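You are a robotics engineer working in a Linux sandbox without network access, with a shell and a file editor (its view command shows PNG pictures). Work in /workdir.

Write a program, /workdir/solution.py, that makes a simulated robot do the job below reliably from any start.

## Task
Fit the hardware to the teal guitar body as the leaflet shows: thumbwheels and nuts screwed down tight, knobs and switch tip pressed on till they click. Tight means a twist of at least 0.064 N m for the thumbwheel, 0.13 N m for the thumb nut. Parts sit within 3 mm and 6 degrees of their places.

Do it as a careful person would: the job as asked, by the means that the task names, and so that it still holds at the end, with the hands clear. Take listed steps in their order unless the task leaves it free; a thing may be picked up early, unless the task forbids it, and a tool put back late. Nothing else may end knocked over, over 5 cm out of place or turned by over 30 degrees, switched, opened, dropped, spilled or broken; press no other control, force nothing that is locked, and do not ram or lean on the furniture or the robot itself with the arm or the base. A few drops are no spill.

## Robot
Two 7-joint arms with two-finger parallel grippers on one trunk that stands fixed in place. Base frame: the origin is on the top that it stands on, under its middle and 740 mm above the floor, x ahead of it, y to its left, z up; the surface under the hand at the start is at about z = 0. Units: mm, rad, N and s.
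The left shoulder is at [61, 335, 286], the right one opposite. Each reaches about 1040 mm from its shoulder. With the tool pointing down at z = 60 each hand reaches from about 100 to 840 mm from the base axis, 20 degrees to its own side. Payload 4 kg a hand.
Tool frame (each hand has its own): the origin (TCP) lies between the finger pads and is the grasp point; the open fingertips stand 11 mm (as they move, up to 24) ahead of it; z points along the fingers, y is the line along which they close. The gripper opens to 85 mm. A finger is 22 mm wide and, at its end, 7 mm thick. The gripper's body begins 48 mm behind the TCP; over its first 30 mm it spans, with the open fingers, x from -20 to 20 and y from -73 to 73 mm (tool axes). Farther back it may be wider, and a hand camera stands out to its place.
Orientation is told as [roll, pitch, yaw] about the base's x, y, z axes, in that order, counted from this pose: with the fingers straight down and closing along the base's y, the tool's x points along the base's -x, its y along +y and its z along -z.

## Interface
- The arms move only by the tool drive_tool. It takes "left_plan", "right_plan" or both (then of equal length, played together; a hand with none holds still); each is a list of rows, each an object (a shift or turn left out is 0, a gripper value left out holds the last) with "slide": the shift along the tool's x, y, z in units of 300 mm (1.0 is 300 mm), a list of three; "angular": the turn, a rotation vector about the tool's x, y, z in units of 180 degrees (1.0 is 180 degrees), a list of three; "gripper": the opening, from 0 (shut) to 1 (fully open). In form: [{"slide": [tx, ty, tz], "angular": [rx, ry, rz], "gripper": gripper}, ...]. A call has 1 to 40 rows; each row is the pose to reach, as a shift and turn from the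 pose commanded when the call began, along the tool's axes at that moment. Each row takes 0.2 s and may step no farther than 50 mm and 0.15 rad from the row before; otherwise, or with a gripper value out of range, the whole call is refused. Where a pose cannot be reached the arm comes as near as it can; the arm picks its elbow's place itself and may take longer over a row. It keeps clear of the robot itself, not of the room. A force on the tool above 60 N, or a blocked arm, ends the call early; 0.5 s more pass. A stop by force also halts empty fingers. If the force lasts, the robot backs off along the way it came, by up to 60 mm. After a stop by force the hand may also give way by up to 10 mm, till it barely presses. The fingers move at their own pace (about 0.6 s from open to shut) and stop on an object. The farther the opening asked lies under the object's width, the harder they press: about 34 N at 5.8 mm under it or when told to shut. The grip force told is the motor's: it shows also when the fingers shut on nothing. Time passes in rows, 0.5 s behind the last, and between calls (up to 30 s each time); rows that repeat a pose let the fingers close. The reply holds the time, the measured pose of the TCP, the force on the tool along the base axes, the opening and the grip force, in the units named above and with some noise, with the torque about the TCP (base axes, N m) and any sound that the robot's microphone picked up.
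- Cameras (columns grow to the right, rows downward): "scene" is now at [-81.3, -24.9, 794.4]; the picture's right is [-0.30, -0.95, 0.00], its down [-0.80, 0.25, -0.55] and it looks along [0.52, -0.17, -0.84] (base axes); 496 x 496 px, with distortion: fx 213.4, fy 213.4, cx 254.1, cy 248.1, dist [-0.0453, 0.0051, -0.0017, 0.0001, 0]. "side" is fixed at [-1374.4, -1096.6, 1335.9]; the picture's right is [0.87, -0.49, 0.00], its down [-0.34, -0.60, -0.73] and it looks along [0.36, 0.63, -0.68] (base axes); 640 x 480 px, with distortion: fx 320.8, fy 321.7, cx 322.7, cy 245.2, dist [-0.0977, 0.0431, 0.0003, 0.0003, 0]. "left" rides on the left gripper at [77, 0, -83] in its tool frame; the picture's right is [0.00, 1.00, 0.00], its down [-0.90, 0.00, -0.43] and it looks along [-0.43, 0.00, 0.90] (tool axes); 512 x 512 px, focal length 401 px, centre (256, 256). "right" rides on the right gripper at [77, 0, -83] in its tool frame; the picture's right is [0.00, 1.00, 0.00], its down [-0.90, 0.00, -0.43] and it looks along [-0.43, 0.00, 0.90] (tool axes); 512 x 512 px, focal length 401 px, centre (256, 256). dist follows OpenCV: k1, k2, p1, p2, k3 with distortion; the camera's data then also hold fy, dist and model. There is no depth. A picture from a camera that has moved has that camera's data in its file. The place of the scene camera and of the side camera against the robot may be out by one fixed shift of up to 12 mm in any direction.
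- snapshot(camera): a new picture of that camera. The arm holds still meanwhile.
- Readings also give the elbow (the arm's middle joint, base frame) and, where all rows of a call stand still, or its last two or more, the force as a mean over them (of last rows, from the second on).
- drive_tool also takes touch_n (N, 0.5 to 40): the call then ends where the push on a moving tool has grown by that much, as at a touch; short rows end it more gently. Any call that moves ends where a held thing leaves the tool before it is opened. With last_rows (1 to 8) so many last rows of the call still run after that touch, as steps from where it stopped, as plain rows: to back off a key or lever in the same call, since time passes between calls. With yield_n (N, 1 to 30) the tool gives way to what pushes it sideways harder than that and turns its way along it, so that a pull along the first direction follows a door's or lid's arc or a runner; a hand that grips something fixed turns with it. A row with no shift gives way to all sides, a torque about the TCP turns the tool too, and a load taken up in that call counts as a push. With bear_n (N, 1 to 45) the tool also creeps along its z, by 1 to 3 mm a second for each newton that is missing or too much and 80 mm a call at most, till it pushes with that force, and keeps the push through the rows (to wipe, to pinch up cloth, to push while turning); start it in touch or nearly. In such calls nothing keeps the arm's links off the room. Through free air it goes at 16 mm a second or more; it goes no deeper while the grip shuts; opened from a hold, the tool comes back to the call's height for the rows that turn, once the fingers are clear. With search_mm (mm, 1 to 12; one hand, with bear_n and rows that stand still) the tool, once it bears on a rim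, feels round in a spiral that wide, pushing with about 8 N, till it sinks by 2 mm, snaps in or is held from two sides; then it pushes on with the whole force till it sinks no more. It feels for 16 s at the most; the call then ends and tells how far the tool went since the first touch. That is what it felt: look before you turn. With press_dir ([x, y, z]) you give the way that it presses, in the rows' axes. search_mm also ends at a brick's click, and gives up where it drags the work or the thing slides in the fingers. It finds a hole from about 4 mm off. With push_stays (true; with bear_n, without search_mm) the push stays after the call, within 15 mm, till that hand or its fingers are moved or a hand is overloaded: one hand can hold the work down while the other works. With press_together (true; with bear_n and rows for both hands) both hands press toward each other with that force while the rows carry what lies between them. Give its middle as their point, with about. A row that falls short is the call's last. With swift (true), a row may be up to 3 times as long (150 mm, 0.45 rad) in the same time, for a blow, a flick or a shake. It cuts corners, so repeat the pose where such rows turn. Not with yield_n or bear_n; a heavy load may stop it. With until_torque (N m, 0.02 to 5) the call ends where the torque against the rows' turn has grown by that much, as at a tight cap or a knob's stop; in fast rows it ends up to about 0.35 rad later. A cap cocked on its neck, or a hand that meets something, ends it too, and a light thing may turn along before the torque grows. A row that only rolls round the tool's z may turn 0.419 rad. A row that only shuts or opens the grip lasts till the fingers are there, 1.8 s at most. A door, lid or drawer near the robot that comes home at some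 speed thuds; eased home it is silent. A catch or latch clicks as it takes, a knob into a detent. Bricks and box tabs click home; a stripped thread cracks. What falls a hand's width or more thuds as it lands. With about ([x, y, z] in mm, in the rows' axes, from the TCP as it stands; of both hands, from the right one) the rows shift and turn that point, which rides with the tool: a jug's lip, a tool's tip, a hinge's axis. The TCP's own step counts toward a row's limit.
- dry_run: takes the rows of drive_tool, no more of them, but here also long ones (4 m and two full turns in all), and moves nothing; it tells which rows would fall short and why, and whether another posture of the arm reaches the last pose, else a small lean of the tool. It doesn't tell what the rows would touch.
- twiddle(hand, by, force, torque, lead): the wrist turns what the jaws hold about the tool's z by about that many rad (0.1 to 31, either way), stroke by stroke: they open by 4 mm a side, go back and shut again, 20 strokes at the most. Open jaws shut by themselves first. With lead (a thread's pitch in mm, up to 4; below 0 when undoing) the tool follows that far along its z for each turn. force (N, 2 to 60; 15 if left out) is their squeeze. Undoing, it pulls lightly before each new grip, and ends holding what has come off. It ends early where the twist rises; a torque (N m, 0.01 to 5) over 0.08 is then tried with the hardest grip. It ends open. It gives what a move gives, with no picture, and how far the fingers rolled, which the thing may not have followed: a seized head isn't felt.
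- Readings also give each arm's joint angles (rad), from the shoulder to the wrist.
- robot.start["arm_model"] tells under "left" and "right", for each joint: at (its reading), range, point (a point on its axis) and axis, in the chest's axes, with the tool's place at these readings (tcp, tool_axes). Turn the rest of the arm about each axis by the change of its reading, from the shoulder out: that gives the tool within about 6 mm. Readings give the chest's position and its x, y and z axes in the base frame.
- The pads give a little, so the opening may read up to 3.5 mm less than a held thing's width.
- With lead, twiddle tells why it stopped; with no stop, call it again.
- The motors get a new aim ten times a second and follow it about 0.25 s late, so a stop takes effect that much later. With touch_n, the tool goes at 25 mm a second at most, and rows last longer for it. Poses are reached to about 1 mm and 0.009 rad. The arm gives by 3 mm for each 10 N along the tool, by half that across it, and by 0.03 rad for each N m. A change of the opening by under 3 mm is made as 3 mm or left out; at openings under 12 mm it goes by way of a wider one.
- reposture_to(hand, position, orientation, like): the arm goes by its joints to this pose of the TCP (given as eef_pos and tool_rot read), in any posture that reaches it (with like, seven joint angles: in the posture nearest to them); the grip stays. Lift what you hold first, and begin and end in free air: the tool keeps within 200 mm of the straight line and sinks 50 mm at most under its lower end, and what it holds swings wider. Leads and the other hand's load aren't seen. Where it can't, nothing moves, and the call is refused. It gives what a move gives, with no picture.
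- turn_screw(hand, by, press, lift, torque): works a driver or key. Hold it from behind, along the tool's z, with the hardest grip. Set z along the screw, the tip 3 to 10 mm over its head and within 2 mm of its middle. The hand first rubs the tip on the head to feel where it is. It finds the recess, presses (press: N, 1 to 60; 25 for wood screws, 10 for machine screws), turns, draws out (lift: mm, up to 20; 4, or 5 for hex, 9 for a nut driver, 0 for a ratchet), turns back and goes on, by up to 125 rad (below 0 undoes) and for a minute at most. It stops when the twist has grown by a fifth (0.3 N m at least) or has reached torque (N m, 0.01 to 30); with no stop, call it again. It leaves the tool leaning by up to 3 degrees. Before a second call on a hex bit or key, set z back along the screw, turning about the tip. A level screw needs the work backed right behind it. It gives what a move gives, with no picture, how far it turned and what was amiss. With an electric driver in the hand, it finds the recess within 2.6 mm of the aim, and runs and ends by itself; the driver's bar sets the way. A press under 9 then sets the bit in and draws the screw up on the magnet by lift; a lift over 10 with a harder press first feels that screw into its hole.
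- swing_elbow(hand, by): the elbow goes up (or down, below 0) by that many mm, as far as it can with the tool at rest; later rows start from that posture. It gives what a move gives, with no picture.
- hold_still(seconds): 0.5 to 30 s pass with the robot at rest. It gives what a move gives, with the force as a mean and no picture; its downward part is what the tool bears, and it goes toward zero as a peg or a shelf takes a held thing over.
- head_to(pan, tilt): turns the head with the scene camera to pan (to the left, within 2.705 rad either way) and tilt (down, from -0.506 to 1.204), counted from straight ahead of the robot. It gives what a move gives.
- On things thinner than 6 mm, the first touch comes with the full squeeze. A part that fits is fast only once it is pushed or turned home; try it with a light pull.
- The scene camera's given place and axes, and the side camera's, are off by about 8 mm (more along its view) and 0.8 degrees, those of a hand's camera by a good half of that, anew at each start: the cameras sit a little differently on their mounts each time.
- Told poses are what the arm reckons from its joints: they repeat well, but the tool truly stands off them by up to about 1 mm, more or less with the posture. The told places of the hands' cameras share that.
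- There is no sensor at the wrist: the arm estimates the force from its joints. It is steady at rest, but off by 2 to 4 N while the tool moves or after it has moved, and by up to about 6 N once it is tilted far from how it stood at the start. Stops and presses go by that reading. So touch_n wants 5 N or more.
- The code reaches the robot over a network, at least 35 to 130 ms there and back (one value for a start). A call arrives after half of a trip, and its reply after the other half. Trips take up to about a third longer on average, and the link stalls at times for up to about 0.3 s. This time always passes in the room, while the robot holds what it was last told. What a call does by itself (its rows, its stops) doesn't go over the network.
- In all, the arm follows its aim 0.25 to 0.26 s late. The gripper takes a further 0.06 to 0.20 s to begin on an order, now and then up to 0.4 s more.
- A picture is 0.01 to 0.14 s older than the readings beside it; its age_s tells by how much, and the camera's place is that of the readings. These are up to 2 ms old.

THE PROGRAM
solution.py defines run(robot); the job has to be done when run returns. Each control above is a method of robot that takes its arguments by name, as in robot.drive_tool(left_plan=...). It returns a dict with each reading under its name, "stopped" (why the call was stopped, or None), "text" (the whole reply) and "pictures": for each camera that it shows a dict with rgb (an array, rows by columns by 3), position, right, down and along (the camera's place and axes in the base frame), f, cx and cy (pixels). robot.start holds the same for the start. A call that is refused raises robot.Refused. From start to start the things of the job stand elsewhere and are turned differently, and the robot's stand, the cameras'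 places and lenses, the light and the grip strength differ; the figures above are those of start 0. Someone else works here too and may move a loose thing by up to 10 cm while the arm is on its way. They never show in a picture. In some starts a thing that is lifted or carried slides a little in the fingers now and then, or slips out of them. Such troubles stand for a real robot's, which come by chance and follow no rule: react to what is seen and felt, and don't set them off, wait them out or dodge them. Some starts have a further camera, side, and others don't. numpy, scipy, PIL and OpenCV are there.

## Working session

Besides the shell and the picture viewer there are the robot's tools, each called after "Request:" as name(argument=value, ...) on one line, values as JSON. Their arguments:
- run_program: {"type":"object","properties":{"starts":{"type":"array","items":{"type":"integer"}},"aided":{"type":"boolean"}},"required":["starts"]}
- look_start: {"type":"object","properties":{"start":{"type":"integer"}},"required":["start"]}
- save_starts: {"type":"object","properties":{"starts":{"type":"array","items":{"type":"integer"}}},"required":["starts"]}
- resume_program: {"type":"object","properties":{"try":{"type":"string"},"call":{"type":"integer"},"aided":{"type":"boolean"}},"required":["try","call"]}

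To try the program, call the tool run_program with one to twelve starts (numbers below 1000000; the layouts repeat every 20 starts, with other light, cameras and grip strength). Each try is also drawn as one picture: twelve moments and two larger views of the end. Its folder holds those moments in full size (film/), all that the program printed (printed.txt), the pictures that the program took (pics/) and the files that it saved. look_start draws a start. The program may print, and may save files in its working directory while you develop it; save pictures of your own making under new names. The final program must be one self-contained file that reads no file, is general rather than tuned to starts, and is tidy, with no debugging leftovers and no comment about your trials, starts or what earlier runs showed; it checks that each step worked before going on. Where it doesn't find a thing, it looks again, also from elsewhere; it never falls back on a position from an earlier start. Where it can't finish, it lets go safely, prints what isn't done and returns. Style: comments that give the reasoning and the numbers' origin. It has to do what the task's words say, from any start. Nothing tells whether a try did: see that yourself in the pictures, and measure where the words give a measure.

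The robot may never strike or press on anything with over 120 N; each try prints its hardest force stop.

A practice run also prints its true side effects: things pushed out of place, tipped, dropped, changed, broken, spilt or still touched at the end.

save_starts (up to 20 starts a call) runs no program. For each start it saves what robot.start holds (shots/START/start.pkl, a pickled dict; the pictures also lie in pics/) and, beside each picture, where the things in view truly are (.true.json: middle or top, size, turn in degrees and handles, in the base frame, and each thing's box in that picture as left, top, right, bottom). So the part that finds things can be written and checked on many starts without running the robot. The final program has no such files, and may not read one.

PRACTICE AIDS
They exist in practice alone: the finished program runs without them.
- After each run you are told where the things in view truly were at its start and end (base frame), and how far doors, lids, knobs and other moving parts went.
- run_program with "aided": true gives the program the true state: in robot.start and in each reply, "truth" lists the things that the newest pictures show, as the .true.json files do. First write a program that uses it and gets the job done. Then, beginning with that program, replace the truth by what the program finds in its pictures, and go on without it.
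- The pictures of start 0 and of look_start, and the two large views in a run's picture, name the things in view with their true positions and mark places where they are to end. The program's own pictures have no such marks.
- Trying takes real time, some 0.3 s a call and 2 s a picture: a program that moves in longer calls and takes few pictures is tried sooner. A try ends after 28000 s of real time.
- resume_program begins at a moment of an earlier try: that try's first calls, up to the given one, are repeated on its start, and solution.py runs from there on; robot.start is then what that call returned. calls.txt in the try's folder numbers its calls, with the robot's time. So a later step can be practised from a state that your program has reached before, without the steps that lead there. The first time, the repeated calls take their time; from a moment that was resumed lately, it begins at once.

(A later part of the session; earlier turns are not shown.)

```bash
cd /workdir; cat src/k_work*
```

```text
# ---------------------------------------------------------------- measuring from near

HOVER = 22.0    # how far over a thing the hand stops to look


class Inspector(Bench):
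    """Measures parts and seats with the camera of the hand that is going to work on them."""

    def hover_over(self, part, pose):
        """pose raised till the fingertips are HOVER above the part."""
        return pose.shifted(UP * (part.prism().top + HOVER - pose.apply([0, 0, tip_reach(0)])[2]))

    def look_twice(self, arm, hover, points, but=None):
        """Two pictures of these points for depth, the second from hover.

        The tool's axes stay as they will be for the work, so that errors of arm and camera cancel."""
        heading = turn_z(math.atan2(hover.R[1, 0], hover.R[0, 0]))
        # Set back by 55 mm the camera is nearly over the thing.
        poses = [hover.shifted(heading @ shift) for shift in (
            (-55, 0, 5), (-55, 0, 40), (-30, 45, 25), (-30, -45, 25), (0, 45, 40), (0, -45, 40), (45, 0, 40), (0, 0, 70))]
        views = self.look_from(arm, [Choice(k / 2 + 5 * (1 - share), pose) for k, (pose, share)
                                     in enumerate(zip(poses, arm.would_show(poses, points))) if share > 0.2])
        self.go(arm, hover, but)
        return views + [arm.look()]

    def missing(self, part):
        self.parts.remove(part)
        self.phantoms.append(part)
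        print(f'The {part.kind.name} is not at {part.middle[:2].round()}; looking for it.')
        self.seek(part.kind, part.middle)

    def refit_loose(self, arm, part, hover):
        """Measure a loose part. Returns the picture from hover, or None if the part is not there."""
        kind, before, doubts = part.kind, part.pose, self.doubts(part)
        views = self.look_twice(arm, hover, before.apply(kind.corners), part)
        floor = self.room.floor(part.middle)
        match = part.measure(views, kind.edges, 6, span(1.5, 1.5), floor).mean()
        if len(kind.marks) and not part.lies:
            # Glare may hide the marks too, but then their edges still match.
            marked = any(shows_marks(view, kind, part.frame) for view in views)
            if marked if part.inverted else not marked and match < 0.6:
                part.swap_ends()
                match = part.measure(views, kind.edges, 3, span(1.5, 1.5), floor).mean()
        paint = max(paint_fits(view, part.posture, part.frame) for view in views)
        log('loose', kind.name, 'at', part.middle, 'off', part.pose.p - before.p, round(wrap(part.pose.yaw - before.yaw), 3), 'match', match, 'paint', round(paint, 2))  # DEV
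        log_fit(views, kind, part.pose)  # DEV
        if match > 0.5 and part.stands and self.mistaken(part, views):
            return None
        # Good fits match by 0.65 and more. What has been found here a second time is believed more readily.
        if match < (0.35 if doubts else 0.5) or paint < 0.3 * (match < 0.7 or not doubts):
            part.pose = before
            self.missing(part)
            return None
        if kind in PRESSED_ON and not part.lies:
            if all(part.shows_hole(view, 0 if part.inverted else kind.height) for view in views) != part.inverted:
                part.swap_ends()
        return views[-1]

    def mistaken(self, part, views):
        """Whether it has the colours of the kind with the same outline, which glare hides from afar."""
        def paint(kind):
            return np.mean([paint_fits(view, kind.standing, part.frame) for view in views])

        twin = first(kind for kind in LEAFLET_ORDER if kind is not part.kind and kind.radius == part.kind.radius)
        if twin is None or paint(twin) < paint(part.kind) + 0.3 or not self.free_seats(twin):
            return False
        log('mistaken', part.kind.name, paint(part.kind), paint(twin))  # DEV
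        # If that makes one too many of that kind, the others are in doubt and will be looked for anew.
        if sum(other.kind is twin for other in self.parts) == len(twin.seats):
            self.parts = [other for other in self.parts if other.kind is not twin or other.seat is not None]
        part.kind = twin
        self.ground(part)
        return True

    def look_closely(self, part, headings):
        """refit_loose with the camera towards one of these headings; beside the body from higher up."""
        opening, place = min(2 * part.kind.radius + 30, FULL_OPEN), upright(part.middle, part.frame.yaw)
        poses = [self.hover_over(part, place @ Pose(R=tool_axes(heading, lean)) @ Pose(-UP * 24))
                 for heading in headings for lean in (-0.25, 0)]
        for rise in (0, 30):
            with contextlib.suppress(OutOfReach):
                arm, hover = self.handiest([pose.shifted(rise * UP) for pose in poses], hand_balls(opening),
                                           self.obstacles(part))
                arm.grip(opening)
                return self.refit_loose(arm, part, hover)
        raise OutOfReach(f'neither hand gets over the {part.kind.name}')

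    def tell_ends(self, part):
        """Look at one end of a lying part to see whether that is the one with the hole, if a hand gets there."""
        kind, part.ends_tried = part.kind, True
        view = self.look_closely(part, [end + skew for end in (0, math.pi) for skew in (0, -0.3, 0.3, -0.55, 0.55)])
        if view is not None:
            facing_top = part.pose.local(view.camera.p)[2] > 0
            if part.shows_hole(view, kind.height * facing_top) == facing_top:
                part.swap_ends()
            part.ends_known = True
            self.ground(part)

    def refit_held(self, arm, view):
        """Measure how the part sits in the fingers: it may have slid or turned between the pads."""
        kind, tool = arm.load.kind, view.tool
        pads = tool @ Pose(UP * (tip_reach(arm.width) - 4))
        own = pads.inverse() @ tool @ arm.held
        normal = unit(np.cross(tool.R[:, 1], pads.p - view.camera.p))
        axes = np.column_stack([normal, tool.R[:, 1], np.cross(normal, tool.R[:, 1])])
        # One picture does not tell how far away the part is, so that is left out of the fit.
        skew = 0.01 * bool(kind.period)
        fits = []
        for pitch, play in (((0,), 0.002), (span(0.44, 0.04), 0.03)):
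            spread = [1, 0.6, 0.02, skew, play, skew]
            pose, _ = locate([view], kind.edges.moved(own), pads, spread, axes, x=span(8), pitch=pitch)
            # The grip is known to 0.35 mm. What the part is off by more, it has slid downwards.
            off = (pose.p - pads.p) @ normal
            way = 0.35 ** 2 * normal + max(0, 4 * off ** 2 - 0.35 ** 2) * normal[2] * UP
            pose = pose.shifted(off * (way / (way @ normal) - normal))
            fits.append(locate([view], kind.edges.moved(own), pose, spread, axes))
        log('held', kind.name, *[x for pose, match in fits for x in (pads.local(pose.p), Rotation.from_matrix(pads.R.T @ pose.R).as_rotvec(degrees=True), match, '|')])  # DEV
        (straight_on, plain_match), (turned, match) = fits
        arm.held = gripped(tool, Part(kind, (turned if match[0] > plain_match[0] + 0.1 else straight_on) @ own))
        log_fit([view], kind, tool @ arm.held)  # DEV

    def landmarks(self, views):
        """The edges of the body and of the fitted parts that these pictures can show."""
        fitted = [part for part in self.parts if part.seat is not None]
        shapes = [(None, LANDMARKS.moved(self.body))] + [(part, part.kind.proud.moved(part.pose)) for part in fitted]
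        kept = []
        for owner, edges in shapes:
            rays = np.array([unit(view.camera.p - edges.points) for view in views])
            points = edges.points + rays * np.array([0, 3, 7, 12, 18, 26])[:, None, None, None]
            shown = np.any([view.shows(view.project(edges.points)) for view in views], 0)
            for part in fitted:
                if part is not owner:
                    shown &= part.prism().gaps(points, 0.01).min((0, 1)) > 0
            kept.append(edges[shown])
        return join(kept)

    def refit_body(self, views, seat, kind, poses, least=0.45):
        """Measure the body's pose at a seat, past a part of this kind with these poses in the pictures.

        Returns whether it is about where it was."""
        views = [copy.copy(view) for view in views]
        for view, pose in zip(views, poses):
            view.usable = view.usable.copy()
            for corners in kind.blocks:
                view.hide(pose.apply(corners), 4)
        at = self.body @ seat
        edges = self.landmarks(views).moved(at.inverse())
        found, match = locate(views, edges, at, [1, 1, 1, 0, 0, 0.01], x=span(4), y=span(4), z=span(1), yaw=span(0.01, 0.01))
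        log('body', 'off', found.p - at.p, round(np.degrees(wrap(found.yaw - at.yaw)), 2), 'match', match, 'points', len(edges.points))  # DEV
        if match.max() >= least:
            self.set_body(found @ seat.inverse())
        return match.max() >= least

    def regain_body(self, arm):
        """Find the body from above, and then its fittings. Returns whether it has been moved."""
        before, views = self.body, self.refind_body(arm)
        views += self.look_from(arm, [Choice(abs(lean - 0.3), aimed(self.body.p, heading, lean, 260))
                                      for heading in np.arange(12) * math.pi / 6 for lean in (0, 0.3, 0.6)])
        if views:
            edges = self.landmarks(views).moved(self.body.inverse())
            found, match = locate(views, edges, self.body, [1, 1, 1, 0, 0, 0.01],
                                  x=span(9, 1.5), y=span(9, 1.5), yaw=span(0.06, 0.012))
            log('regained', found.p - before.p, np.degrees(found.yaw - before.yaw), match)  # DEV
            self.set_body(found)
        distance, angle = before.gap(self.body)
        return distance > 3 or angle > 0.02

    def home_for(self, part, seat):
        """Of the poses on the seat that look alike, the one that is nearest to the part's."""
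        return min((self.body @ seat @ alike for alike in part.kind.alike), key=lambda pose: pose.gap(part.pose)[1])

    def examine(self, arm, hover, part, seat):
        """Measure where a part is on its seat, and count it as fitted if all is right."""
        kind = part.kind
        views = self.look_twice(arm, hover, part.pose.apply(kind.corners), part)
        if not self.refit_body(views, seat, kind, [part.pose] * 2) and self.regain_body(arm):
            raise Trouble('the body has been moved')
        part.pose = home = self.home_for(part, seat)
        match = part.measure(views, kind.proud, 2, np.arange(-2, kind.entry - seat.p[2] + 2), home.p[2] - 1)
        off, angle = home.local(part.pose.p), home.gap(part.pose)[1]
        log('seat', kind.name, 'off', off, 'angle', round(np.degrees(angle), 1), 'match', match)  # DEV
        log_fit(views, kind, part.pose)  # DEV
        if match.mean() < 0.4:
            self.missing(part)
        # Of the 3 mm and 6 degrees allowed, 0.6 mm and 2 degrees are left for the measurement's own error.
        elif np.linalg.norm(off * [1, 1, off[2] > 0]) < 2.4 and angle < 0.07:
            if part.fast or kind not in (*THREADS, *PRESSED_ON):
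                part.home, part.seat = seat, self.body.inverse() @ part.pose


# ---------------------------------------------------------------- the work

STAND_OFF = 150.0   # how far back one hand waits before it takes a part from the other


def corner_first(kind, entry, held):
    """Tool poses that hook a pickup into its cavity or a ring over its pickup, from where their rims are level.

    They have 0.6 mm of play a side, and caught on a rim they turn in the fingers and wedge. Tilted, one
    corner enters with 2 mm to spare; laid against its mate it then guides the rest as the part levels out."""
    level, side = entry @ held, -1 if kind is RING else 1
    # The corner that is away from the hand, so that the tilt lifts the hand and stands it up.
    x, y, _ = np.where(level.local(entry.apply(-UP * 100)) < 0, 1, -1)
    corner = Pose((19 * x, 35 * y, 0))
    steps = (1, -1.5, 3), (1, -1.5, -2.5), (1, 1.3, -2.5), (0.5, 1.3, -2.5), (0, 1.3, -2.5), (0, 0, -4)
    return [level @ corner @ Pose((side * out * x, side * out * y, z), turn(tilt * np.array([-0.065 * y, 0.11 * x, 0])))
            @ corner.inverse() @ held.inverse() for tilt, out, z in steps]


class Fitter(Inspector):
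    """Picks, places, screws and presses, and looks whether each has worked."""

    # ---- taking and putting down

    def take(self, move):
        """Returns whether the hand now holds the part."""
        arm, part = move.arm, move.part
        planned, bearing = part.frame, (part.posture, part.leans)
        arm.grip(move.width + SPARE)
        if self.refit_loose(arm, part, self.hover_over(part, move.pick)) is None:
            return False
        pick = part.frame @ planned.inverse() @ move.pick
        distance, angle = pick.gap(move.pick)
        if distance > 4 or angle > 0.1 or (part.posture, part.leans) != bearing:
            self.ground(part)
            return False
        with self.attempt(arm, pick):
            if not arm.can_follow(straight(arm.aim, pick)):
                raise OutOfReach(f'the {arm.name} arm does not get down to the {part.kind.name}')
            above = self.hover_over(part, pick).p[2] - HOVER - pick.p[2]
            arm.approach(pick, (above + 11, above + 3))
            unloaded = arm.lift
            short = arm.feel(pick, step=3)
            log('down', round(short, 2), arm.pose.p - pick.p, 'lift', arm.lift)  # DEV
            if short > 2:
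                raise Trouble(f'the fingers met something {short:.0f} mm above the grip on the {part.kind.name}')
            arm.grip(move.width + 4)
            low = part.frame.local(pick.apply(hand_balls(move.width)[:, :3]))[:, 2].min()
            if part.kind.rest and low > 0 and not part.leans:
                # A thin part that lies flat is held only by fingertips that slide along the ground.
                arm.feel(pick.shifted(UP * (part.kind.low - low)), step=1)
                log('floor', arm.pose.p - pick.p, arm.lift - unloaded)  # DEV
                arm.ease(unloaded)
            self.shut(arm, part, move.width, pick)
        arm.slide(arm.aim.shifted(UP * 36))
        return True

    @staticmethod
    def shut(arm, part, width, pick):
        arm.grip(0)
        arm.settle()
        log('shut', round(arm.width, 1), 'of', width, 'moved', arm.pose.p - pick.p, 'lift', arm.lift)  # DEV
        # The pads give, so the opening reads up to 3.5 mm less than the width.
        if not -4.5 < arm.width - width < 2:
            raise Trouble(f'the fingers shut to {arm.width:.0f} mm on a {part.kind.name} of {width:.0f} mm')
        # The pads bring the part to their middle; the other two ways it stays as the hand met it.
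        arm.load, arm.across, arm.holding = part, width, arm.width
        arm.held = gripped(pick, part).shifted(arm.pose.local(pick.p) * [1, 0, 1])
< truncated lines 261-312 >
...ver, pose), (taker, pose @ held @ grip.tool))]
            # Neither hand points upwards or reaches across from the other's side.
            if all(stop.R[2, 2] < 0.2 and arm.side * stop.R[1, 2] < 0.05 for arm, stop in stops):
                strain = sum(arm.strain(stop) for arm, stop in stops)
                options += [(strain + place[2] / 100 + self.bad_luck(giver, pose), pose, stops)] * (strain < math.inf)
        obstacles = self.obstacles()
        for _, pose, stops in sorted(options, key=lambda option: option[0]):
            if all(self.clearance(arm, [stop], mine, obstacles, 10)[0] > 0 for arm, stop in stops):
                return pose, grip
        raise Trouble(f'there is no room to turn the {giver.load.kind.name} over')

    def hand_over(self, giver):
        """Turn a long part the right way up: the other hand takes it from its top and puts it down."""
        part, taker = giver.load, self.other(giver)
        pose, grip = self.meeting(giver)
        self.go(giver, pose)
        self.refit_held(giver, giver.look())
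        part.pose = giver.pose @ giver.held
        pick = part.pose @ grip.tool
        taker.grip(grip.width + SPARE)
        with self.attempt(giver, pose):
            self.travel(taker, pick @ Pose(-UP * STAND_OFF))
            try:
                taker.slide(pick @ Pose(-UP * 35))
                taker.settle()
                taker.feel(pick, step=3)
                log('met', taker.pose.local(pick.p), np.degrees(taker.pose.gap(pick)[1]), taker.read('contact_force'))  # DEV
                if taker.pose.gap(pick)[0] > 2.5:
                    raise Trouble(f'the {taker.name} hand does not get round the {part.kind.name}')
                self.shut(taker, part, grip.width, pick)
                giver.load = None
            finally:
                # Whichever hand does not have the part backs out.
                leaving = giver if taker.load is part else taker
                leaving.grip(max(leaving.width, grip.width) + SPARE)
                leaving.slide(leaving.aim @ Pose(-UP * STAND_OFF))
        self.set_aside(taker)

    # ---- fitting

    def line_up(self, arm, seat):
        """Bring the held part over its seat and measure both. Returns the tool pose at which to let go."""
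        kind, least = arm.load.kind, 0.45
        for _ in range(4):
            # If need be the fingers do without their own margin of 1 mm; the obstacles keep theirs.
            pose = first(self.placing(arm, kind, arm.held, arm.across, self.body @ seat, self.obstacles(), margin).pose
                         for margin in (0, -0.9))
            if pose is None:
                raise Trouble(f'the {kind.name} cannot be brought to its seat in this grip')
            release = self.body.inverse() @ pose @ arm.held
            hover = pose.shifted(UP * (max(kind.entry, 8) + HOVER - release.p[2]))
            views = self.look_twice(arm, hover, (self.body @ seat).apply(kind.corners))
            self.refit_held(arm, views[-1])
            if not self.refit_body(views, seat, kind, [view.tool @ arm.held for view in views], least):
                # If it is where it was after all, the pictures are merely poor.
                least = 0.45 if self.regain_body(arm) else 0.2
                continue
            goal = self.body @ release @ arm.held.inverse()
            distance, angle = goal.gap(pose)
            if distance < 5 and angle < 0.08:
                return goal
        raise Trouble(f'the {kind.name} and its seat are not seen clearly enough')

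    def insert(self, arm, seat):
        """Lower the held part onto its seat, press it on if it is of that kind, and let go."""
        part, kind = arm.load, arm.load.kind
        goal = self.line_up(arm, seat)

        def depth(pose):
            return kind.entry - self.body.local((pose @ arm.held).p)[2]

        entry, full = goal.shifted(UP * depth(goal)), kind.entry - seat.p[2]
        # A threaded part stops where its thread begins, and one that is pressed on 2 mm before its click.
        wanted = min(depth(goal), full - THREADS.get(kind, 2 * (kind in PRESSED_ON))) - 1.2
        arm.approach(entry, (16, 11, 7, 3.5))
        unloaded, arm.heard_click = arm.lift, False
        log('above', arm.pose.p - entry.p, np.degrees(arm.pose.gap(goal)[1]), 'depth wanted', wanted)  # DEV
        lead_in = corner_first(kind, entry, arm.held) if kind in (*PICKUPS, RING) else []
        arm.feel(*lead_in, goal.shifted(-UP * 1.2))
        log('lowered', arm.pose.p - entry.p, np.degrees(arm.pose.gap(goal)[1]), 'depth', depth(arm.pose), 'force', arm.read('contact_force'), 'lift', arm.lift - unloaded)  # DEV
        # What is 5 mm into its guide finds the rest of the way by itself.
        if depth(arm.pose) < min(wanted, 5):
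            arm.slide(Pose(arm.aim.p, goal.R))
            arm.push(10, search_mm=6 if self.bad_luck(arm, goal) else 4)
            log('searched', arm.pose.p - entry.p, 'depth', depth(arm.pose), 'force', arm.read('contact_force'))  # DEV
            if kind.period:
                # The hand also sinks if a long part is caught at one end and turns between the pads.
                self.refit_held(arm, arm.look())
            if depth(arm.pose) < min(wanted, 5) or (arm.pose @ arm.held).R[2, 2] < math.cos(0.08):
                self.failures.append((arm, goal))
                arm.ease(unloaded)
                arm.slide(arm.aim.shifted(UP * HOVER))
                raise Trouble(f'the {kind.name} does not go onto its seat')
        # The pads hold about 27 N along the fingers; off its shaft, so much would turn the part over.
        for force in (19, 26):
            if kind in PRESSED_ON and not arm.heard_click and (force < 20 or depth(arm.pose) > wanted):
                arm.push(force)
                log('pressed', force, 'depth', depth(arm.pose), arm.heard_click)  # DEV
        arm.ease(unloaded)
        part.fast = kind in PRESSED_ON and arm.heard_click
        log('eased', 'depth', depth(arm.pose), 'lift', arm.lift - unloaded)  # DEV
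        self.let_go(arm)
        self.examine(arm, arm.aim, part, seat)

    def started(self, kind, seat):
        """The part that is on this seat's guide and only needs screwing or pressing home, if any."""
        # What does not go home in so many tries is taken off again, unless it is screwed fast.
        most = 2 if kind in (*THREADS, *PRESSED_ON) else 1
        for part in self.parts:
            if part.kind is kind and part.seat is None and (part.tries < most or part.fast and kind in THREADS):
                home = self.home_for(part, seat)
                (x, y, z), angle = home.local(part.pose.p), home.gap(part.pose)[1]
                if math.hypot(x, y) < 2.5 + kind.radius / 30 and z < kind.entry - seat.p[2] - 1 and angle < 0.25:
                    return part
        return None

    def come_over(self, part, seat, poses, width):
        """Bring a hand over a started part and look again. Returns the arm and the best of these poses."""
        before = part.pose.p
        try:
            arm, pose = self.handiest(poses, hand_balls(width, SPARE), self.obstacles(part))
        except OutOfReach:
            part.tries += 1
            raise
        arm.grip(2 * part.kind.radius + SPARE)
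        self.examine(arm, self.hover_over(part, pose), part, seat)
        return arm, pose.shifted(part.pose.p - before)

    def tighten(self, part, seat):
        kind, hold = part.kind, holds(part.kind)[0]
        poses = [upright(part.pose.p) @ alike @ tool_for(hold, 0, -PAD_HALF) for alike in kind.alike]
        arm, pose = self.come_over(part, seat, poses, hold.width)
        if self.started(kind, seat) is not part:
            return
        part.tries += 1
        pose.p[:2] = self.body.apply(seat.p)[:2]
        way = max(0, self.body.local(part.pose.p)[2] - seat.p[2])
        arm.approach(pose, (kind.height + 14, kind.height + 7, kind.height + 2))
        if arm.feel(pose, step=3) > 2:
            raise Trouble(f'the fingers do not get round the {kind.name}')
        turns, stopped = 0.0, None
        for _ in range(14):
            # One turn a call. The arm does not follow steps as fine as the thread, so it is set down in between.
            before, stopped = stopped, arm.call('twiddle', hand=arm.name, by=2 * math.pi, lead=PITCH, force=25,
                                                torque=TORQUES[kind])
            rolled = float(re.search(r'fingers rolled: *(-?[\d.]+)', arm.reply['text']).group(1))
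            turns += rolled / (2 * math.pi)
            arm.settle()
            log('twiddled', rolled, stopped, 'off', arm.pose.p - pose.p, 'way', way, 'width', arm.width, 'F', arm.read('contact_force'))  # DEV
            # A single stop may be a mere snag; tight is what stops again without turning on.
            if before and stopped and rolled < 0.3:
                part.fast = 'torque' in stopped
                break
            axes = turn_z(arm.pose.yaw - pose.yaw) @ pose.R
            arm.slide(Pose(pose.p - UP * min(turns * PITCH, way), axes))
        arm.grip(2 * kind.radius + SPARE)
        arm.slide(self.hover_over(part, arm.aim))
        self.examine(arm, self.hover_over(part, pose), part, seat)

    def press_home(self, part, seat):
        """Press with the shut fingertips: hard on a part that has not clicked, lightly on one that hangs."""
        kind, clicks = part.kind, part.kind in PRESSED_ON
        spots = part.pose.apply(lifted(kind.outline * (0 if clicks else 0.85), kind.height))
        spots = spots[np.argsort(-spots[:, 2])[:1 if clicks else 2]]
        poses = [tool_for(Hold(0, heading, 0, *spot), lean, 0 if lean else -PAD_HALF) for spot in spots
                 for heading in np.arange(12) * math.pi / 6 for lean in (0, 0.15, 0.3)]
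        arm, pose = self.come_over(part, seat, poses, 0)
        if self.started(kind, seat) is not part:
            return
        part.tries += 1
        arm.grip(0)
        arm.approach(pose, (12, 4))
        unloaded = arm.lift
        arm.feel(pose.shifted(-UP * 6))
        arm.push(36 if clicks else 8)
        log('pressed home', arm.pose.p - pose.p, arm.heard_click)  # DEV
        arm.ease(unloaded)
        arm.slide(self.hover_over(part, arm.aim))
        # Having borne more than any push fit needs, it is judged by its height alone.
        part.fast = clicks
        arm.grip(2 * kind.radius + SPARE)
        self.examine(arm, arm.aim, part, seat)

    # ---- the job

    def reconsider(self, part):
        """A part that no hand can take may be a look-alike or lie otherwise, or more pictures may open a way."""
        self.look_round(part)
        try:
            self.look_closely(part, np.arange(16) * math.pi / 8)
        except OutOfReach:
            self.missing(part)

    def step_towards(self, kind, seat):
        """Do the next thing that brings a part of this kind nearer to being fitted."""
        for arm in self.arms:
            if arm.load is not None:
                return self.insert(arm, seat)
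        part = self.started(kind, seat)
        if part is not None:
            return (self.tighten if kind in THREADS else self.press_home)(part, seat)
        loose = [part for part in self.parts if part.kind is kind and part.seat is None]
        if not loose:
            return self.seek(kind)
        for part in loose:
            if part.lies and kind in PRESSED_ON and not part.ends_known and not part.ends_tried:
                return self.tell_ends(part)
        # One that lies on the body goes first, as it may be in the way; then one that has fallen, maybe on the other.
        on_body = [part for part in loose if part.middle[2] > BODY_TOP - 10]
        moves = first([move for move in (self.next_move(part, seat) for part in group) if move] for group in (
            on_body, [part for part in loose if self.displaced(part) and part not in on_body],
            [part for part in loose if not self.displaced(part)]))
        if not moves:
            self.reconsider(loose[0])
            raise Trouble(f'no hand had room to take a {kind.name}')
        target = self.body @ seat
        move = min(moves, key=cost_of)
        log('move', kind.name, move.arm.name, 'cost', round(move.cost, 2), 'w', move.width, 'lean', round(math.asin(move.pick.R[2, 0]), 2), 'from', move.part.middle, 'to', move.target.p)  # DEV
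        passing = move.target is move.part.pose
        if not self.take(move):
            return None
        if move.target.gap(target)[0] < 1:
            return self.insert(move.arm, seat)
        if passing:
            return self.hand_over(move.arm)
        return self.put_down(move.arm, move.target)

    def recover(self, arm, regrip):
        """After trouble: look for what has fallen, and get an empty hand up out of whatever it is in."""
        arm.settle()
        part = arm.load
        if arm.lost_load:
            arm.load, part.pose = None, arm.pose @ arm.held
            self.parts.remove(part)
            arm.slide(arm.aim.shifted(UP * 30 * (arm.aim.p[2] < 130)))
            self.seek(part.kind, part.middle)
        elif part is not None and (regrip or not part.stands):
            self.set_aside(arm)
        elif part is None and not arm.parked and arm.aim.p[2] < 130:
            arm.grip(arm.width + SPARE)
            arm.slide(arm.aim.shifted(UP * 40))

    def fit(self, kind, seat):
        troubles = 0
        for _ in range(36):
            if seat not in self.free_seats(kind):
                return
            log_step(self, kind, seat)  # DEV
            try:
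                self.step_towards(kind, seat)
            except Trouble as trouble:
                log('TROUBLE', trouble)  # DEV
                troubles += 1
                if troubles > 11:
                    raise
                print(f'Trying again: {trouble}.')
                for arm in self.arms:
                    with contextlib.suppress(Trouble):
                        self.recover(arm, troubles % 2 == 0)
        raise Trouble(f'the {kind.name} does not end up fitted')

    def finish(self):
        """Put down whatever is still held, take the hands away and tell what is not done."""
        for arm in self.arms:
            with contextlib.suppress(Trouble):
                if arm.load is not None:
                    self.set_aside(arm)
            if arm.lost_load:
                arm.load = None
        for arm in self.arms * 2:
            with contextlib.suppress(Trouble):
                self.park(arm)
        undone = [kind.name for kind in LEAFLET_ORDER for _ in self.free_seats(kind)]
        print('Not done: ' + ', '.join(undone) + '.' if undone else 'All parts are fitted.')


def run(robot):
    fitter = Fitter(robot)
    try:
        fitter.survey()
        for kind in LEAFLET_ORDER:
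            for seat in kind.seats:
                fitter.fit(kind, seat)
    except Trouble as trouble:
        print(f'Stopped: {trouble}.')
    finally:
        fitter.finish()
```

```bash
cd /workdir; sed -n 258,316p src/k_work.py; cat src/d_room.py
```

```text
        # The pads bring the part to their middle; the other two ways it stays as the hand met it.
        arm.load, arm.across, arm.holding = part, width, arm.width
        arm.held = gripped(pick, part).shifted(arm.pose.local(pick.p) * [1, 0, 1])

    def let_go(self, arm):
        """Open the fingers and go straight up, clear of the part."""
        part, arm.load = arm.load, None
        part.pose, part.ends_tried, part.tries = arm.pose @ arm.held, False, 0
        arm.grip(arm.across + SPARE)
        arm.slide(self.hover_over(part, arm.aim))

    def put_down(self, arm, target):
        """Stand or lay what the hand holds on the table."""
        part = arm.load
        _, pose = self.placing(arm, part.kind, arm.held, arm.across, target, self.obstacles())
        if pose is None:
            raise Trouble(f'there is no room to put the {part.kind.name} down')
        release = pose @ arm.held
        self.go(arm, pose.shifted(UP * 40))
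        self.refit_held(arm, arm.look())
        pose = release @ arm.held.inverse()
        arm.approach(pose, (18, 6))
        unloaded = arm.lift
        short = arm.feel(pose.shifted(-UP * 1.2))
        log('put down', round(short, 2), arm.lift - unloaded)  # DEV
        arm.ease(unloaded)
        self.let_go(arm)
        part.pose = Pose(part.pose.p, release.R).shifted(UP * (self.room.floor(part.middle) - part.frame.p[2]))

    def set_aside(self, arm):
        """Put what the hand holds down wherever there is room, upright if the grip allows."""
        kind, spots = arm.load.kind, self.free_spots(arm.load, (arm.pose.p + arm.shoulder) / 2)
        for posture, spot, k in itertools.product((kind.standing, kind.lying, kind.inverted), spots, range(4)):
            if arm.load is not None:
                with contextlib.suppress(Trouble):
                    self.put_down(arm, upright(spot, k * QUARTER) @ posture.offset)
                arm.check_load()

    def meeting(self, giver):
        """Where the held part can be passed on: the giver's pose, and the other hand's grip from the part's top."""
        taker, held, mine = self.other(giver), giver.held, hand_balls(giver.width, SPARE)

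        def cost(grip):
            theirs = hand_balls(grip.width, SPARE)
            between = (held @ grip.tool).apply(theirs[:, :3])[:, None] - mine[:, :3]
            return grip.cost - min((np.linalg.norm(between, axis=-1) - theirs[:, 3:] - mine[:, 3]).min(), 20) / 5

        grip = min(grips(Part(giver.load.kind, Pose()), True), key=cost)
        steps = np.arange(16) * math.pi / 8
        turns = [turn_z(yaw) @ turn_y(tilt) @ tool_axes(roll) for yaw in steps for tilt in steps[1:5] for roll in steps]
        options = []
        for place, axes in itertools.product(((420, 0, 200), (450, 130, 330), (450, -130, 330)), turns):
            pose = Pose(place, axes)
            stops = [(arm, tool @ Pose(-UP * back)) for back in (0, STAND_OFF)
                     for arm, tool in ((giver, pose), (taker, pose @ held @ grip.tool))]
            # Neither hand points upwards or reaches across from the other's side.
            if all(stop.R[2, 2] < 0.2 and arm.side * stop.R[1, 2] < 0.05 for arm, stop in stops):
                strain = sum(arm.strain(stop) for arm, stop in stops)
                options += [(strain + place[2] / 100 + self.bad_luck(giver, pose), pose, stops)] * (strain < math.inf)


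# ---------------------------------------------------------------- obstacles

AMPLE = 12.0    # a gap beyond which more room is no gain


class Rod:
    def __init__(self, start, end, radius):
        self.start, self.span, self.radius = np.array(start, float), np.subtract(end, start), radius

    def gaps(self, centres, radii):
        offset = centres - self.start
        share = np.clip(offset @ self.span / (self.span @ self.span), 0, 1)
        return np.linalg.norm(offset - share[..., None] * self.span, axis=-1) - self.radius - radii


class Prism:
    """A polygon, widened by a margin, that stands on the table and reaches up to top."""

    def __init__(self, polygon, top, margin=0.0):
        self.polygon, self.top, self.margin = np.asarray(polygon, float)[:, :2], top, margin
        self.middle = self.polygon.mean(0)
        self.radius = np.linalg.norm(self.polygon - self.middle, axis=1).max()

    def gaps(self, centres, radii):
        above = np.maximum(centres[..., 2] - self.top, 0)
        level = np.sqrt((centres[..., 0] - self.middle[0]) ** 2 + (centres[..., 1] - self.middle[1]) ** 2) - self.radius
        # Only near balls are worth the exact distance.
        near = np.maximum(level, above) < radii + 30
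        if near.any():
            offset = centres[near][:, None, :2] - self.polygon
            edges = np.roll(self.polygon, -1, 0) - self.polygon
            share = np.clip((offset * edges).sum(-1) / (edges * edges).sum(-1), 0, 1)
            crossed = (offset[..., 1] < 0) != (offset[..., 1] < edges[:, 1])
            crossed &= (offset[..., 0] * edges[:, 1] < offset[..., 1] * edges[:, 0]) == (edges[:, 1] > 0)
            outside = crossed.sum(1) % 2 == 0
            level[near] = np.linalg.norm(offset - share[..., None] * edges, axis=-1).min(1) * outside
        gaps = np.sqrt(np.maximum(level - self.margin, 0) ** 2 + above ** 2) - radii
        # Heights are known well, so whatever passes over the top is as good as clear.
        return np.where(above > radii, np.maximum(gaps, AMPLE), gaps)


def hull(points):
    return cv2.convexHull(np.asarray(points, np.float32)[:, :2].copy())[:, 0].astype(float)


def circle(diameter, x=0.0, y=0.0, corners=24):
    """The polygon whose sides touch the circle."""
    angles, radius = np.arange(corners) * 2 * math.pi / corners, diameter / 2 / math.cos(math.pi / corners)
    return np.stack([x + radius * np.cos(angles), y + radius * np.sin(angles)], 1)


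def box(length, width, x=0.0, y=0.0):
    return np.array([(-1, -1), (1, -1), (1, 1), (-1, 1)]) * [length / 2, width / 2] + [x, y]


# The robot's fixed parts, measured in its own pictures: the mast's foot, bracket, pole and head,
# and each arm's column with the socket box behind it.
ROBOT_FEET = [Prism(circle(104), 50), Prism(box(150, 66, -18), 118)]
ROBOT_FEET += [Prism(polygon, top) for x, y, _ in SHOULDERS.values()
               for polygon, top in ((circle(96, x, y), 335), (box(50, 70, x - 40, y), 130))]
COLUMNS = [Rod(shoulder * [1, 1, 0], shoulder, 48) for shoulder in SHOULDERS.values()]
MAST = [Rod((0, 0, 100), (-170, 0, 700), 25), Rod((-170, 0, 700), (-90, 0, 800), 80)]
```

```bash
cd /workdir; cat src/c_arm.py
```

```text
# ---------------------------------------------------------------- arms

UPPER_ARM, FOREARM, WRIST_TO_TCP = 421.0, 314.0, 309.0    # from robot.start["arm_model"]
SHOULDERS = {'left': np.array([60.0, 330.0, 286.0]), 'right': np.array([60.0, -330.0, 286.0])}
ROW_MM, ROW_RAD = 45.0, 0.135   # a tenth under the limits of one row
FULL_OPEN = 85.0
PAD_HALF = 11.0                 # half a finger's width


def tip_reach(opening):
    """How far the fingertips stand ahead of the TCP: 11 mm when open, on 57 mm parallel links."""
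    return math.sqrt(57.0 ** 2 - (opening / 2 - 5.9) ** 2) - 32.8


def hand_balls(width, spare=0.0):
    """The hand as balls (x, y, z, radius) in the tool frame, for all openings from width to width + spare.

    The fingers' balls are points on their edges."""
    tip, opening = tip_reach(width), min(width + spare, FULL_OPEN)
    inner, balls = opening / 2, []
    for side in (-1, 1):
        # A pad is 7 to 8 mm thick; 6.5 mm up its backing makes that 13 mm.
        balls += [(x, side * y, z, 1.0) for x in (-PAD_HALF, 0, PAD_HALF)
                  for y, z in ((width / 2, tip), (inner + 8, tip), (inner + 13, tip - 6.5), (inner + 14, tip - 22))]
        balls += [(0, side * (inner + 10), tip - 42, 18.0), (0, side * (38 + opening / 6), -52, 23.0)]
    balls += [(0, 0, -70, 30.0), (-34, 0, -103, 30.0), (60, 0, -105, 26.0), (85, 0, -97, 24.0), (52, 0, -160, 34.0)]
    balls += [(0, 0, -z, 47.0) for z in (112, 150, 190, 230, 270, 309)]
    return np.array(balls)


def hand_corners(opening):
    """Convex pieces, in the tool frame, that cover what the hand's camera sees of the hand."""
    tip, inner = tip_reach(opening), opening / 2
    section = ((inner - 1, tip + 2), (inner + 11, tip + 2), (inner + 17, tip - 6), (inner - 1, tip - 60),
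               (inner + 45, tip - 38), (inner + 70, tip - 60))
    fingers = [[(x, side * y, z) for x in (-14, 14) for y, z in section] for side in (-1, 1)]
    return fingers + [[(x, y, -46) for x in (0, 22) for y in (-50, 50)]]


def radius_for(shoulder_angle, rise):
    """How far out the wrist is, at this rise over the shoulder, when the upper arm leans out by that angle."""
    drop = UPPER_ARM * math.cos(shoulder_angle) - rise
    return UPPER_ARM * math.sin(shoulder_angle) + math.sqrt(max(FOREARM ** 2 - drop ** 2, 0.0))


def straight(start, goal, step=10.0):
    """Poses along the straight way, both ends included."""
    distance, angle = start.gap(goal)
    return start.towards(goal, np.linspace(0, 1, 2 + int(max(distance / step, angle / 0.06))))


def paced(path):
    """Cut a finely sampled path into rows that keep within a row's limits and start and end gently."""
    gaps = [a.gap(b) for a, b in zip(path, path[1:])]
    run = np.cumsum([0.0] + [max(d / ROW_MM, a / ROW_RAD) + 1e-9 for d, a in gaps])
    if run[-1] < 0.1:
        return path[-1:]
    middles = np.arange(math.ceil(run[-1]) + 2) + 0.5
    steps = np.minimum(2, np.minimum(middles, middles[::-1]))
    places = np.interp(np.cumsum(steps) * run[-1] / steps.sum(), run, np.arange(len(path)))
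    index = np.minimum(places.astype(int), len(path) - 2)
    return [path[i].towards(path[i + 1], [place - i])[0] for i, place in zip(index, places)]


class Arm:
    """One arm with its gripper and camera. aim is the pose from which the next rows count."""

    def __init__(self, robot, name):
        self.robot, self.name = robot, name
        self.side = 1 if name == 'left' else -1
        self.shoulder = SHOULDERS[name]
        self.reply = robot.start
        self.aim = self.pose
        self.mount = np.zeros(6)    # see View.remount
        self.grey = None            # see View.tones
        self.heard_click = False
        self.parked = False
        self.load = None            # the part in the fingers
        self.held = None            # its pose in the tool's frame
        self.across = 0.0           # its width between the pads
        self.holding = 0.0          # the opening read when it was gripped

    # ---- readings

    def read(self, key):
        return np.array(self.reply[f'{self.name}_{key}'], float)

    @property
    def pose(self):
        axes = Rotation.from_euler('xyz', self.read('tool_rot')).as_matrix() @ np.diag([-1.0, 1.0, -1.0])
        return Pose(self.read('eef_pos'), axes)

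    @property
    def width(self):
        return min(float(self.read('gripper_width')), FULL_OPEN)

    @property
    def lift(self):
        """The upward force on the tool. It has an offset, so only its changes count."""
        return self.read('contact_force')[2]

    @property
    def lost_load(self):
        """The fingers are told to shut for as long as they hold, so they close on when a part slips out."""
        return self.load is not None and self.width < self.holding - 3

    def check_load(self):
        if self.lost_load:
            raise Trouble(f'the {self.load.kind.name} has left the fingers')

    def call(self, control, **arguments):
        """Use one of the robot's controls. Returns why it ended early, or None."""
        try:
            self.reply = getattr(self.robot, control)(**arguments)
        except self.robot.Refused as refusal:
            raise Trouble(f'{control} was refused: {refusal}') from None
        text = self.reply['text']
        self.heard_click |= bool(re.search(r'heard:.*(snap|click)', text))
        log_call(self, control, arguments)  # DEV
        return self.reply['stopped'] or ('a row was out of reach' if 'out of reach' in text else None)

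    def look(self):
        self.settle()
        self.check_load()
        view = View(self.robot.snapshot(camera=self.name)['pictures'][self.name]).remount(self.mount)
        view.tool, view.grey = self.pose, self.grey
        for corners in hand_corners(self.width):
            view.hide(view.tool.apply(corners))
        log_view(self, view)  # DEV
        return view

    def would_show(self, poses, points):
        """For each pose of the tool, the share of the points that its camera has in view past fingers and load."""
        view = View(self.robot.start['pictures'][self.name])
        view.camera = HAND_CAMERA
        load = [self.held.apply(corners) for corners in self.load.kind.blocks] if self.load else []
        for corners in hand_corners(self.width) + load:
            view.hide(corners)
        return [view.shows(view.project(pose.local(points))).mean() for pose in poses]

    # ---- moving

    def plan(self, rows, opening=None):
        plan, before = [], np.zeros(3)
        for pose in rows:
            step = self.aim.inverse() @ pose
            angular = Rotation.from_matrix(step.R).as_rotvec()
            # Past half a turn the vector has to grow on instead of flipping over.
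            before = min(angular, angular - 2 * math.pi * unit(angular), key=lambda v: np.linalg.norm(v - before))
            row = {'slide': (step.p / 300).tolist(), 'angular': (before / math.pi).tolist()}
            if opening is not None:
                row['gripper'] = min(opening / FULL_OPEN, 1.0)
            plan.append(row)
        return {f'{self.name}_plan': plan}

    def drive(self, rows, opening=None, **options):
        """Play the rows. Returns why they ended early, or None."""
        while rows:
            # Rows are given as turns from the call's first pose; beyond 2.8 rad a new call is begun.
            count = next((k for k, row in enumerate(rows[:40]) if k and self.aim.gap(row)[1] > 2.8), 40)
            batch, rows = rows[:count], rows[count:]
            stopped = self.call('drive_tool', **self.plan(batch, opening), **options)
            self.aim = batch[-1]
            if stopped or 'bear_n' in options:
                self.settle()
                return stopped
        return None

    def settle(self):
        """Wait till the arm has stopped swaying, and count on from where it stands.

        The arm stays up to 1 mm off what is commanded; counting from the reading takes that out."""
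        for _ in range(6):
            before = self.pose
            self.call('hold_still', seconds=0.5)
            if before.gap(self.pose)[0] < 0.12:
                break
        self.aim = self.pose

    def grip(self, opening):
        self.drive([self.aim], opening)

    def slide(self, goal):
        """A short, straight move through free air."""
        stopped = self.drive(paced(straight(self.aim, goal)))
        if stopped:
            raise Trouble(f'the {self.name} arm was stopped: {stopped}')

    def approach(self, goal, rises):
        """Come down over goal in stages, ending at the last of the rises.

        Each stop is off to the side by a steady part and by about 0.3 mm of chance. Going by the
        mean of all stops takes out the one without chasing the other."""
        for count, rise in enumerate(rises, 2):
            self.slide(goal.shifted(rise * UP))
            self.aim = self.aim.shifted((self.pose.p - self.aim.p) / count)

    def feel(self, *poses, step=1.5):
        """Go slowly through these poses or to the first touch. Returns how far above the last the tool ends."""
        rows = [row for start, goal in zip((self.aim, *poses), poses) for row in straight(start, goal, step)[1:]]
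        # The force reading is off by up to 4 N on the move, so 7 N is the lightest sure touch.
        self.drive(rows, touch_n=7)
        return self.pose.p[2] - poses[-1].p[2]

    def push(self, force, **options):
        """Bear straight down."""
        return self.drive([self.aim] * 5, bear_n=force, press_dir=(-self.aim.R[2]).tolist(), **options)

    def ease(self, unloaded):
        """Take the push off, or the hand would jump down on opening. The arm gives 0.3 mm a newton."""
        for _ in range(3):
            if self.lift - unloaded > 3:
                self.drive(straight(self.aim, self.aim.shifted(UP * 0.3 * (self.lift - unloaded - 1)), 3)[1:])
                self.settle()

    def can_follow(self, rows):
        """Ask the robot. dry_run takes only 40 rows, but long ones, so the rows are thinned out."""
        rows = rows[::-math.ceil(len(rows) / 40)][::-1]
        try:
            text = self.robot.dry_run(**self.plan(rows))['text']
        except self.robot.Refused:
            return False
        if 'every row is in reach' not in text: log('   dry run:', len(rows), re.sub(r'(, \d+)+(, \d+)', r' ..\2', text)[:170].replace('\n', ' / '))  # DEV
        if f' {len(rows)} (row' in text and 'no clear posture' in text:
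            raise OutOfReach(f'the {self.name} arm does not reach {rows[-1].p.round()}')
        return 'every row is in reach' in text

    def raise_elbow(self):
        """The arm picks its elbow's place itself. All planning here assumes that it stands up."""
        if abs(self.read('joint angles')[2]) > 0.9 and self.read('joint angles')[1] > 0:
            self.call('swing_elbow', hand=self.name, by=300)
            self.settle()
        _, shoulder, twist, *_ = self.read('joint angles')
        if (abs(twist) > 1.3 or shoulder < -0.1) and self.aim.p[2] > 250:
            # The shoulder has flipped over; the way back leads through the upright upper arm.
            _, azimuth, _, _, _, roll = self.polar(self.aim)
            goal = self.from_polar([radius_for(0, 330), azimuth, 307, 0, 0, np.clip(roll, -2, 2)])
            angles = Rotation.from_matrix(goal.R @ np.diag([-1.0, 1.0, -1.0])).as_euler('xyz')
            with contextlib.suppress(Trouble):
                self.call('reposture_to', hand=self.name, position=goal.p.tolist(), orientation=angles.tolist(),
                          like=self.joints_for(goal))
                self.settle()

    # ---- a rough model of the arm, for choosing poses and ways

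    def elbow_for(self, pose):
        """The wrist's middle, and the elbow's place when it stands straight above the line to it."""
        wrist = pose.p - WRIST_TO_TCP * pose.R[:, 2]
        offset = wrist - self.shoulder
        distance, radius = math.hypot(*offset), max(math.hypot(*offset[:2]), 1e-6)
        cosine = (UPPER_ARM ** 2 + distance ** 2 - FOREARM ** 2) / (2 * UPPER_ARM * distance)
        rise = math.atan2(offset[2], radius) + arccos(cosine)
        return wrist, self.shoulder + UPPER_ARM * np.append(offset[:2] / radius * math.cos(rise), math.sin(rise))

    def joints_for(self, pose):
        """The joint angles for a pose with the elbow up."""
        wrist, elbow = self.elbow_for(pose)
        azimuth = math.atan2(wrist[1] - self.shoulder[1], wrist[0] - self.shoulder[0])
        out, across, _ = turn_z(azimuth).T
        upper, fore, (x, y, z) = (elbow - self.shoulder) / UPPER_ARM, unit(wrist - elbow), pose.R.T
        twist = math.atan2(z @ across, z @ (fore[2] * out - (fore @ out) * UP))
        return [-self.side * azimuth, math.atan2(upper @ out, upper[2]), 0.0, arccos(upper @ fore),
                self.side * twist, arccos(fore @ z), -self.side * math.atan2(fore @ y, fore @ x)]

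    def strain(self, pose):
        """0 for a comfortable pose, more near joint limits and singular postures, infinite beyond."""
        distance = math.hypot(*(pose.p - WRIST_TO_TCP * pose.R[:, 2] - self.shoulder))
        # The elbow's range allows 244 to 735 mm from shoulder to wrist.
        if not 252 < distance < 724:
            return math.inf
        swing, shoulder, _, _, twist, bend, roll = self.joints_for(pose)
        if abs(swing) > 2.4 or shoulder < 0.05 or abs(twist) > 2 or bend > 1.92 or abs(roll) > 2.65:
            return math.inf
        return (max(0.0, 290 - distance) / 60 + max(0.0, distance - 680) / 60 + 8 * max(0.0, 0.22 - shoulder)
                + 3 * max(0.0, 0.45 - bend) + 0.1 * abs(roll) + 1.5 * max(0.0, abs(roll) - 1.9))

    def polar(self, pose):
        """A pose as the arm sees it: the wrist's radius and azimuth about the shoulder, the TCP's
        height, and the tool's tilt (two values) and roll against the arm's upright plane."""
        offset = pose.p - WRIST_TO_TCP * pose.R[:, 2] - self.shoulder
        azimuth = math.atan2(offset[1], offset[0])
        axes = turn_z(-azimuth) @ pose.R
        across = math.hypot(axes[0, 2], axes[1, 2])
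        tilt = np.array([axes[1, 2], -axes[0, 2], 0.0]) * math.atan2(across, -axes[2, 2]) / max(across, 1e-9)
        level = turn(-tilt) @ axes
        roll = math.atan2(level[1, 0], level[0, 0])
        # Of roll's values a turn apart, the one that the last joint has.
        last_joint = -self.side * self.joints_for(pose)[6]
        return np.array([math.hypot(*offset[:2]), azimuth, pose.p[2], *tilt[:2], last_joint + wrap(roll - last_joint)])

    def from_polar(self, polar):
        radius, azimuth, z, tilt_x, tilt_y, roll = polar
        axes = turn_z(azimuth) @ turn([tilt_x, tilt_y, 0.0]) @ tool_axes(roll)
        p = self.shoulder + turn_z(azimuth)[:, 0] * radius + WRIST_TO_TCP * axes[:, 2]
        return Pose([p[0], p[1], z], axes)

    def raised(self, pose, height):
        """The pose lifted straight up towards this height, as far as the arm goes with ease."""
        while pose.p[2] < height - 0.1:
            higher = pose.shifted(UP * min(20, height - pose.p[2]))
            if self.strain(higher) > max(self.strain(pose) + 0.5, 1.5):
                break
            pose = higher
        return pose

    def crossings(self, leave, arrive, height):
        """Paths at this height from one pose to another: the straight one, and swings round the shoulder.

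        A swing rolls the way that the last joint allows, not the shortest way, and keeps the upper arm
        leaning out, since upright it is singular and may flip over. Its different radii give a choice
        of ways past the mast."""
        def aloft(polar, radius):
            rise = height + WRIST_TO_TCP * math.cos(math.hypot(*polar[3:5])) - self.shoulder[2]
            least = max(radius_for(0.22, rise), math.sqrt(max(265 ** 2 - rise ** 2, 0.0)))
            most = math.sqrt(max(722 ** 2 - rise ** 2, 0.0))
            return np.r_[min(max(radius, least), most), polar[1], height, polar[3:]]

        start, end = self.polar(leave), self.polar(arrive)
        if np.allclose(leave.p[:2], self.aim.p[:2]):
            last_joint = -self.side * self.read('joint angles')[6]
            start[5] = last_joint + wrap(start[5] - last_joint)
        across = straight(leave, arrive)
        worst = max(self.strain(leave), self.strain(arrive)) + 0.5
        if abs(end[5] - start[5]) + abs(end[1] - start[1]) < 3 and max(map(self.strain, across)) < worst:
            yield across
        fine = [15, 0.03, 15, 0.08, 0.08, 0.1]      # steps of about 15 mm in each of the polar values
        for radii in [(start[0], end[0])] + [(radius, radius) for radius in (end[0], start[0], 450, 350, 550)]:
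            corners = [aloft(start, start[0]), aloft(start, radii[0]), aloft(end, radii[1]), aloft(end, end[0])]
            swing = [self.from_polar(polar) for a, b in zip(corners, corners[1:])
                     for polar in np.linspace(a, b, 2 + int(np.abs((b - a) / fine).max()))]
            yield straight(leave, swing[0]) + swing + straight(swing[-1], arrive)

    def balls(self, poses, hand):
        """Hand, forearm and upper arm as balls in the base frame: their centres for each pose, and their radii."""
        wrists, elbows = np.moveaxis([self.elbow_for(pose) for pose in poses], 1, 0)
        links = [wrists + (elbows - wrists) * k / 4 for k in (1, 2, 3, 4)]
        links += [elbows + (self.shoulder - elbows) * k / 5 for k in (1, 2)]
        hands = np.array([pose.apply(hand[:, :3]) for pose in poses])
        return np.hstack([hands, np.stack(links, 1)]), np.r_[hand[:, 3], np.full(6, 60.0)]

    def hand(self):
        """The hand as it is now, with what it holds, as balls in the tool frame."""
        balls = hand_balls(self.width)
        if self.load is None:
            return balls
        points = self.held.apply(self.load.kind.corners)
        return np.vstack([balls, np.column_stack([points, np.ones(len(points))])])

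    def rods(self, pose, elbow):
        wrist = pose.p - WRIST_TO_TCP * pose.R[:, 2]
        return [Rod(self.shoulder, elbow, 60), Rod(elbow, wrist, 60), Rod(wrist, pose.p, 100)]

    def parking(self, azimuth=1.2):
        """A pose out to its own side and above everything."""
        return self.from_polar([470, self.side * azimuth, 330, 0, 0, 0])
```

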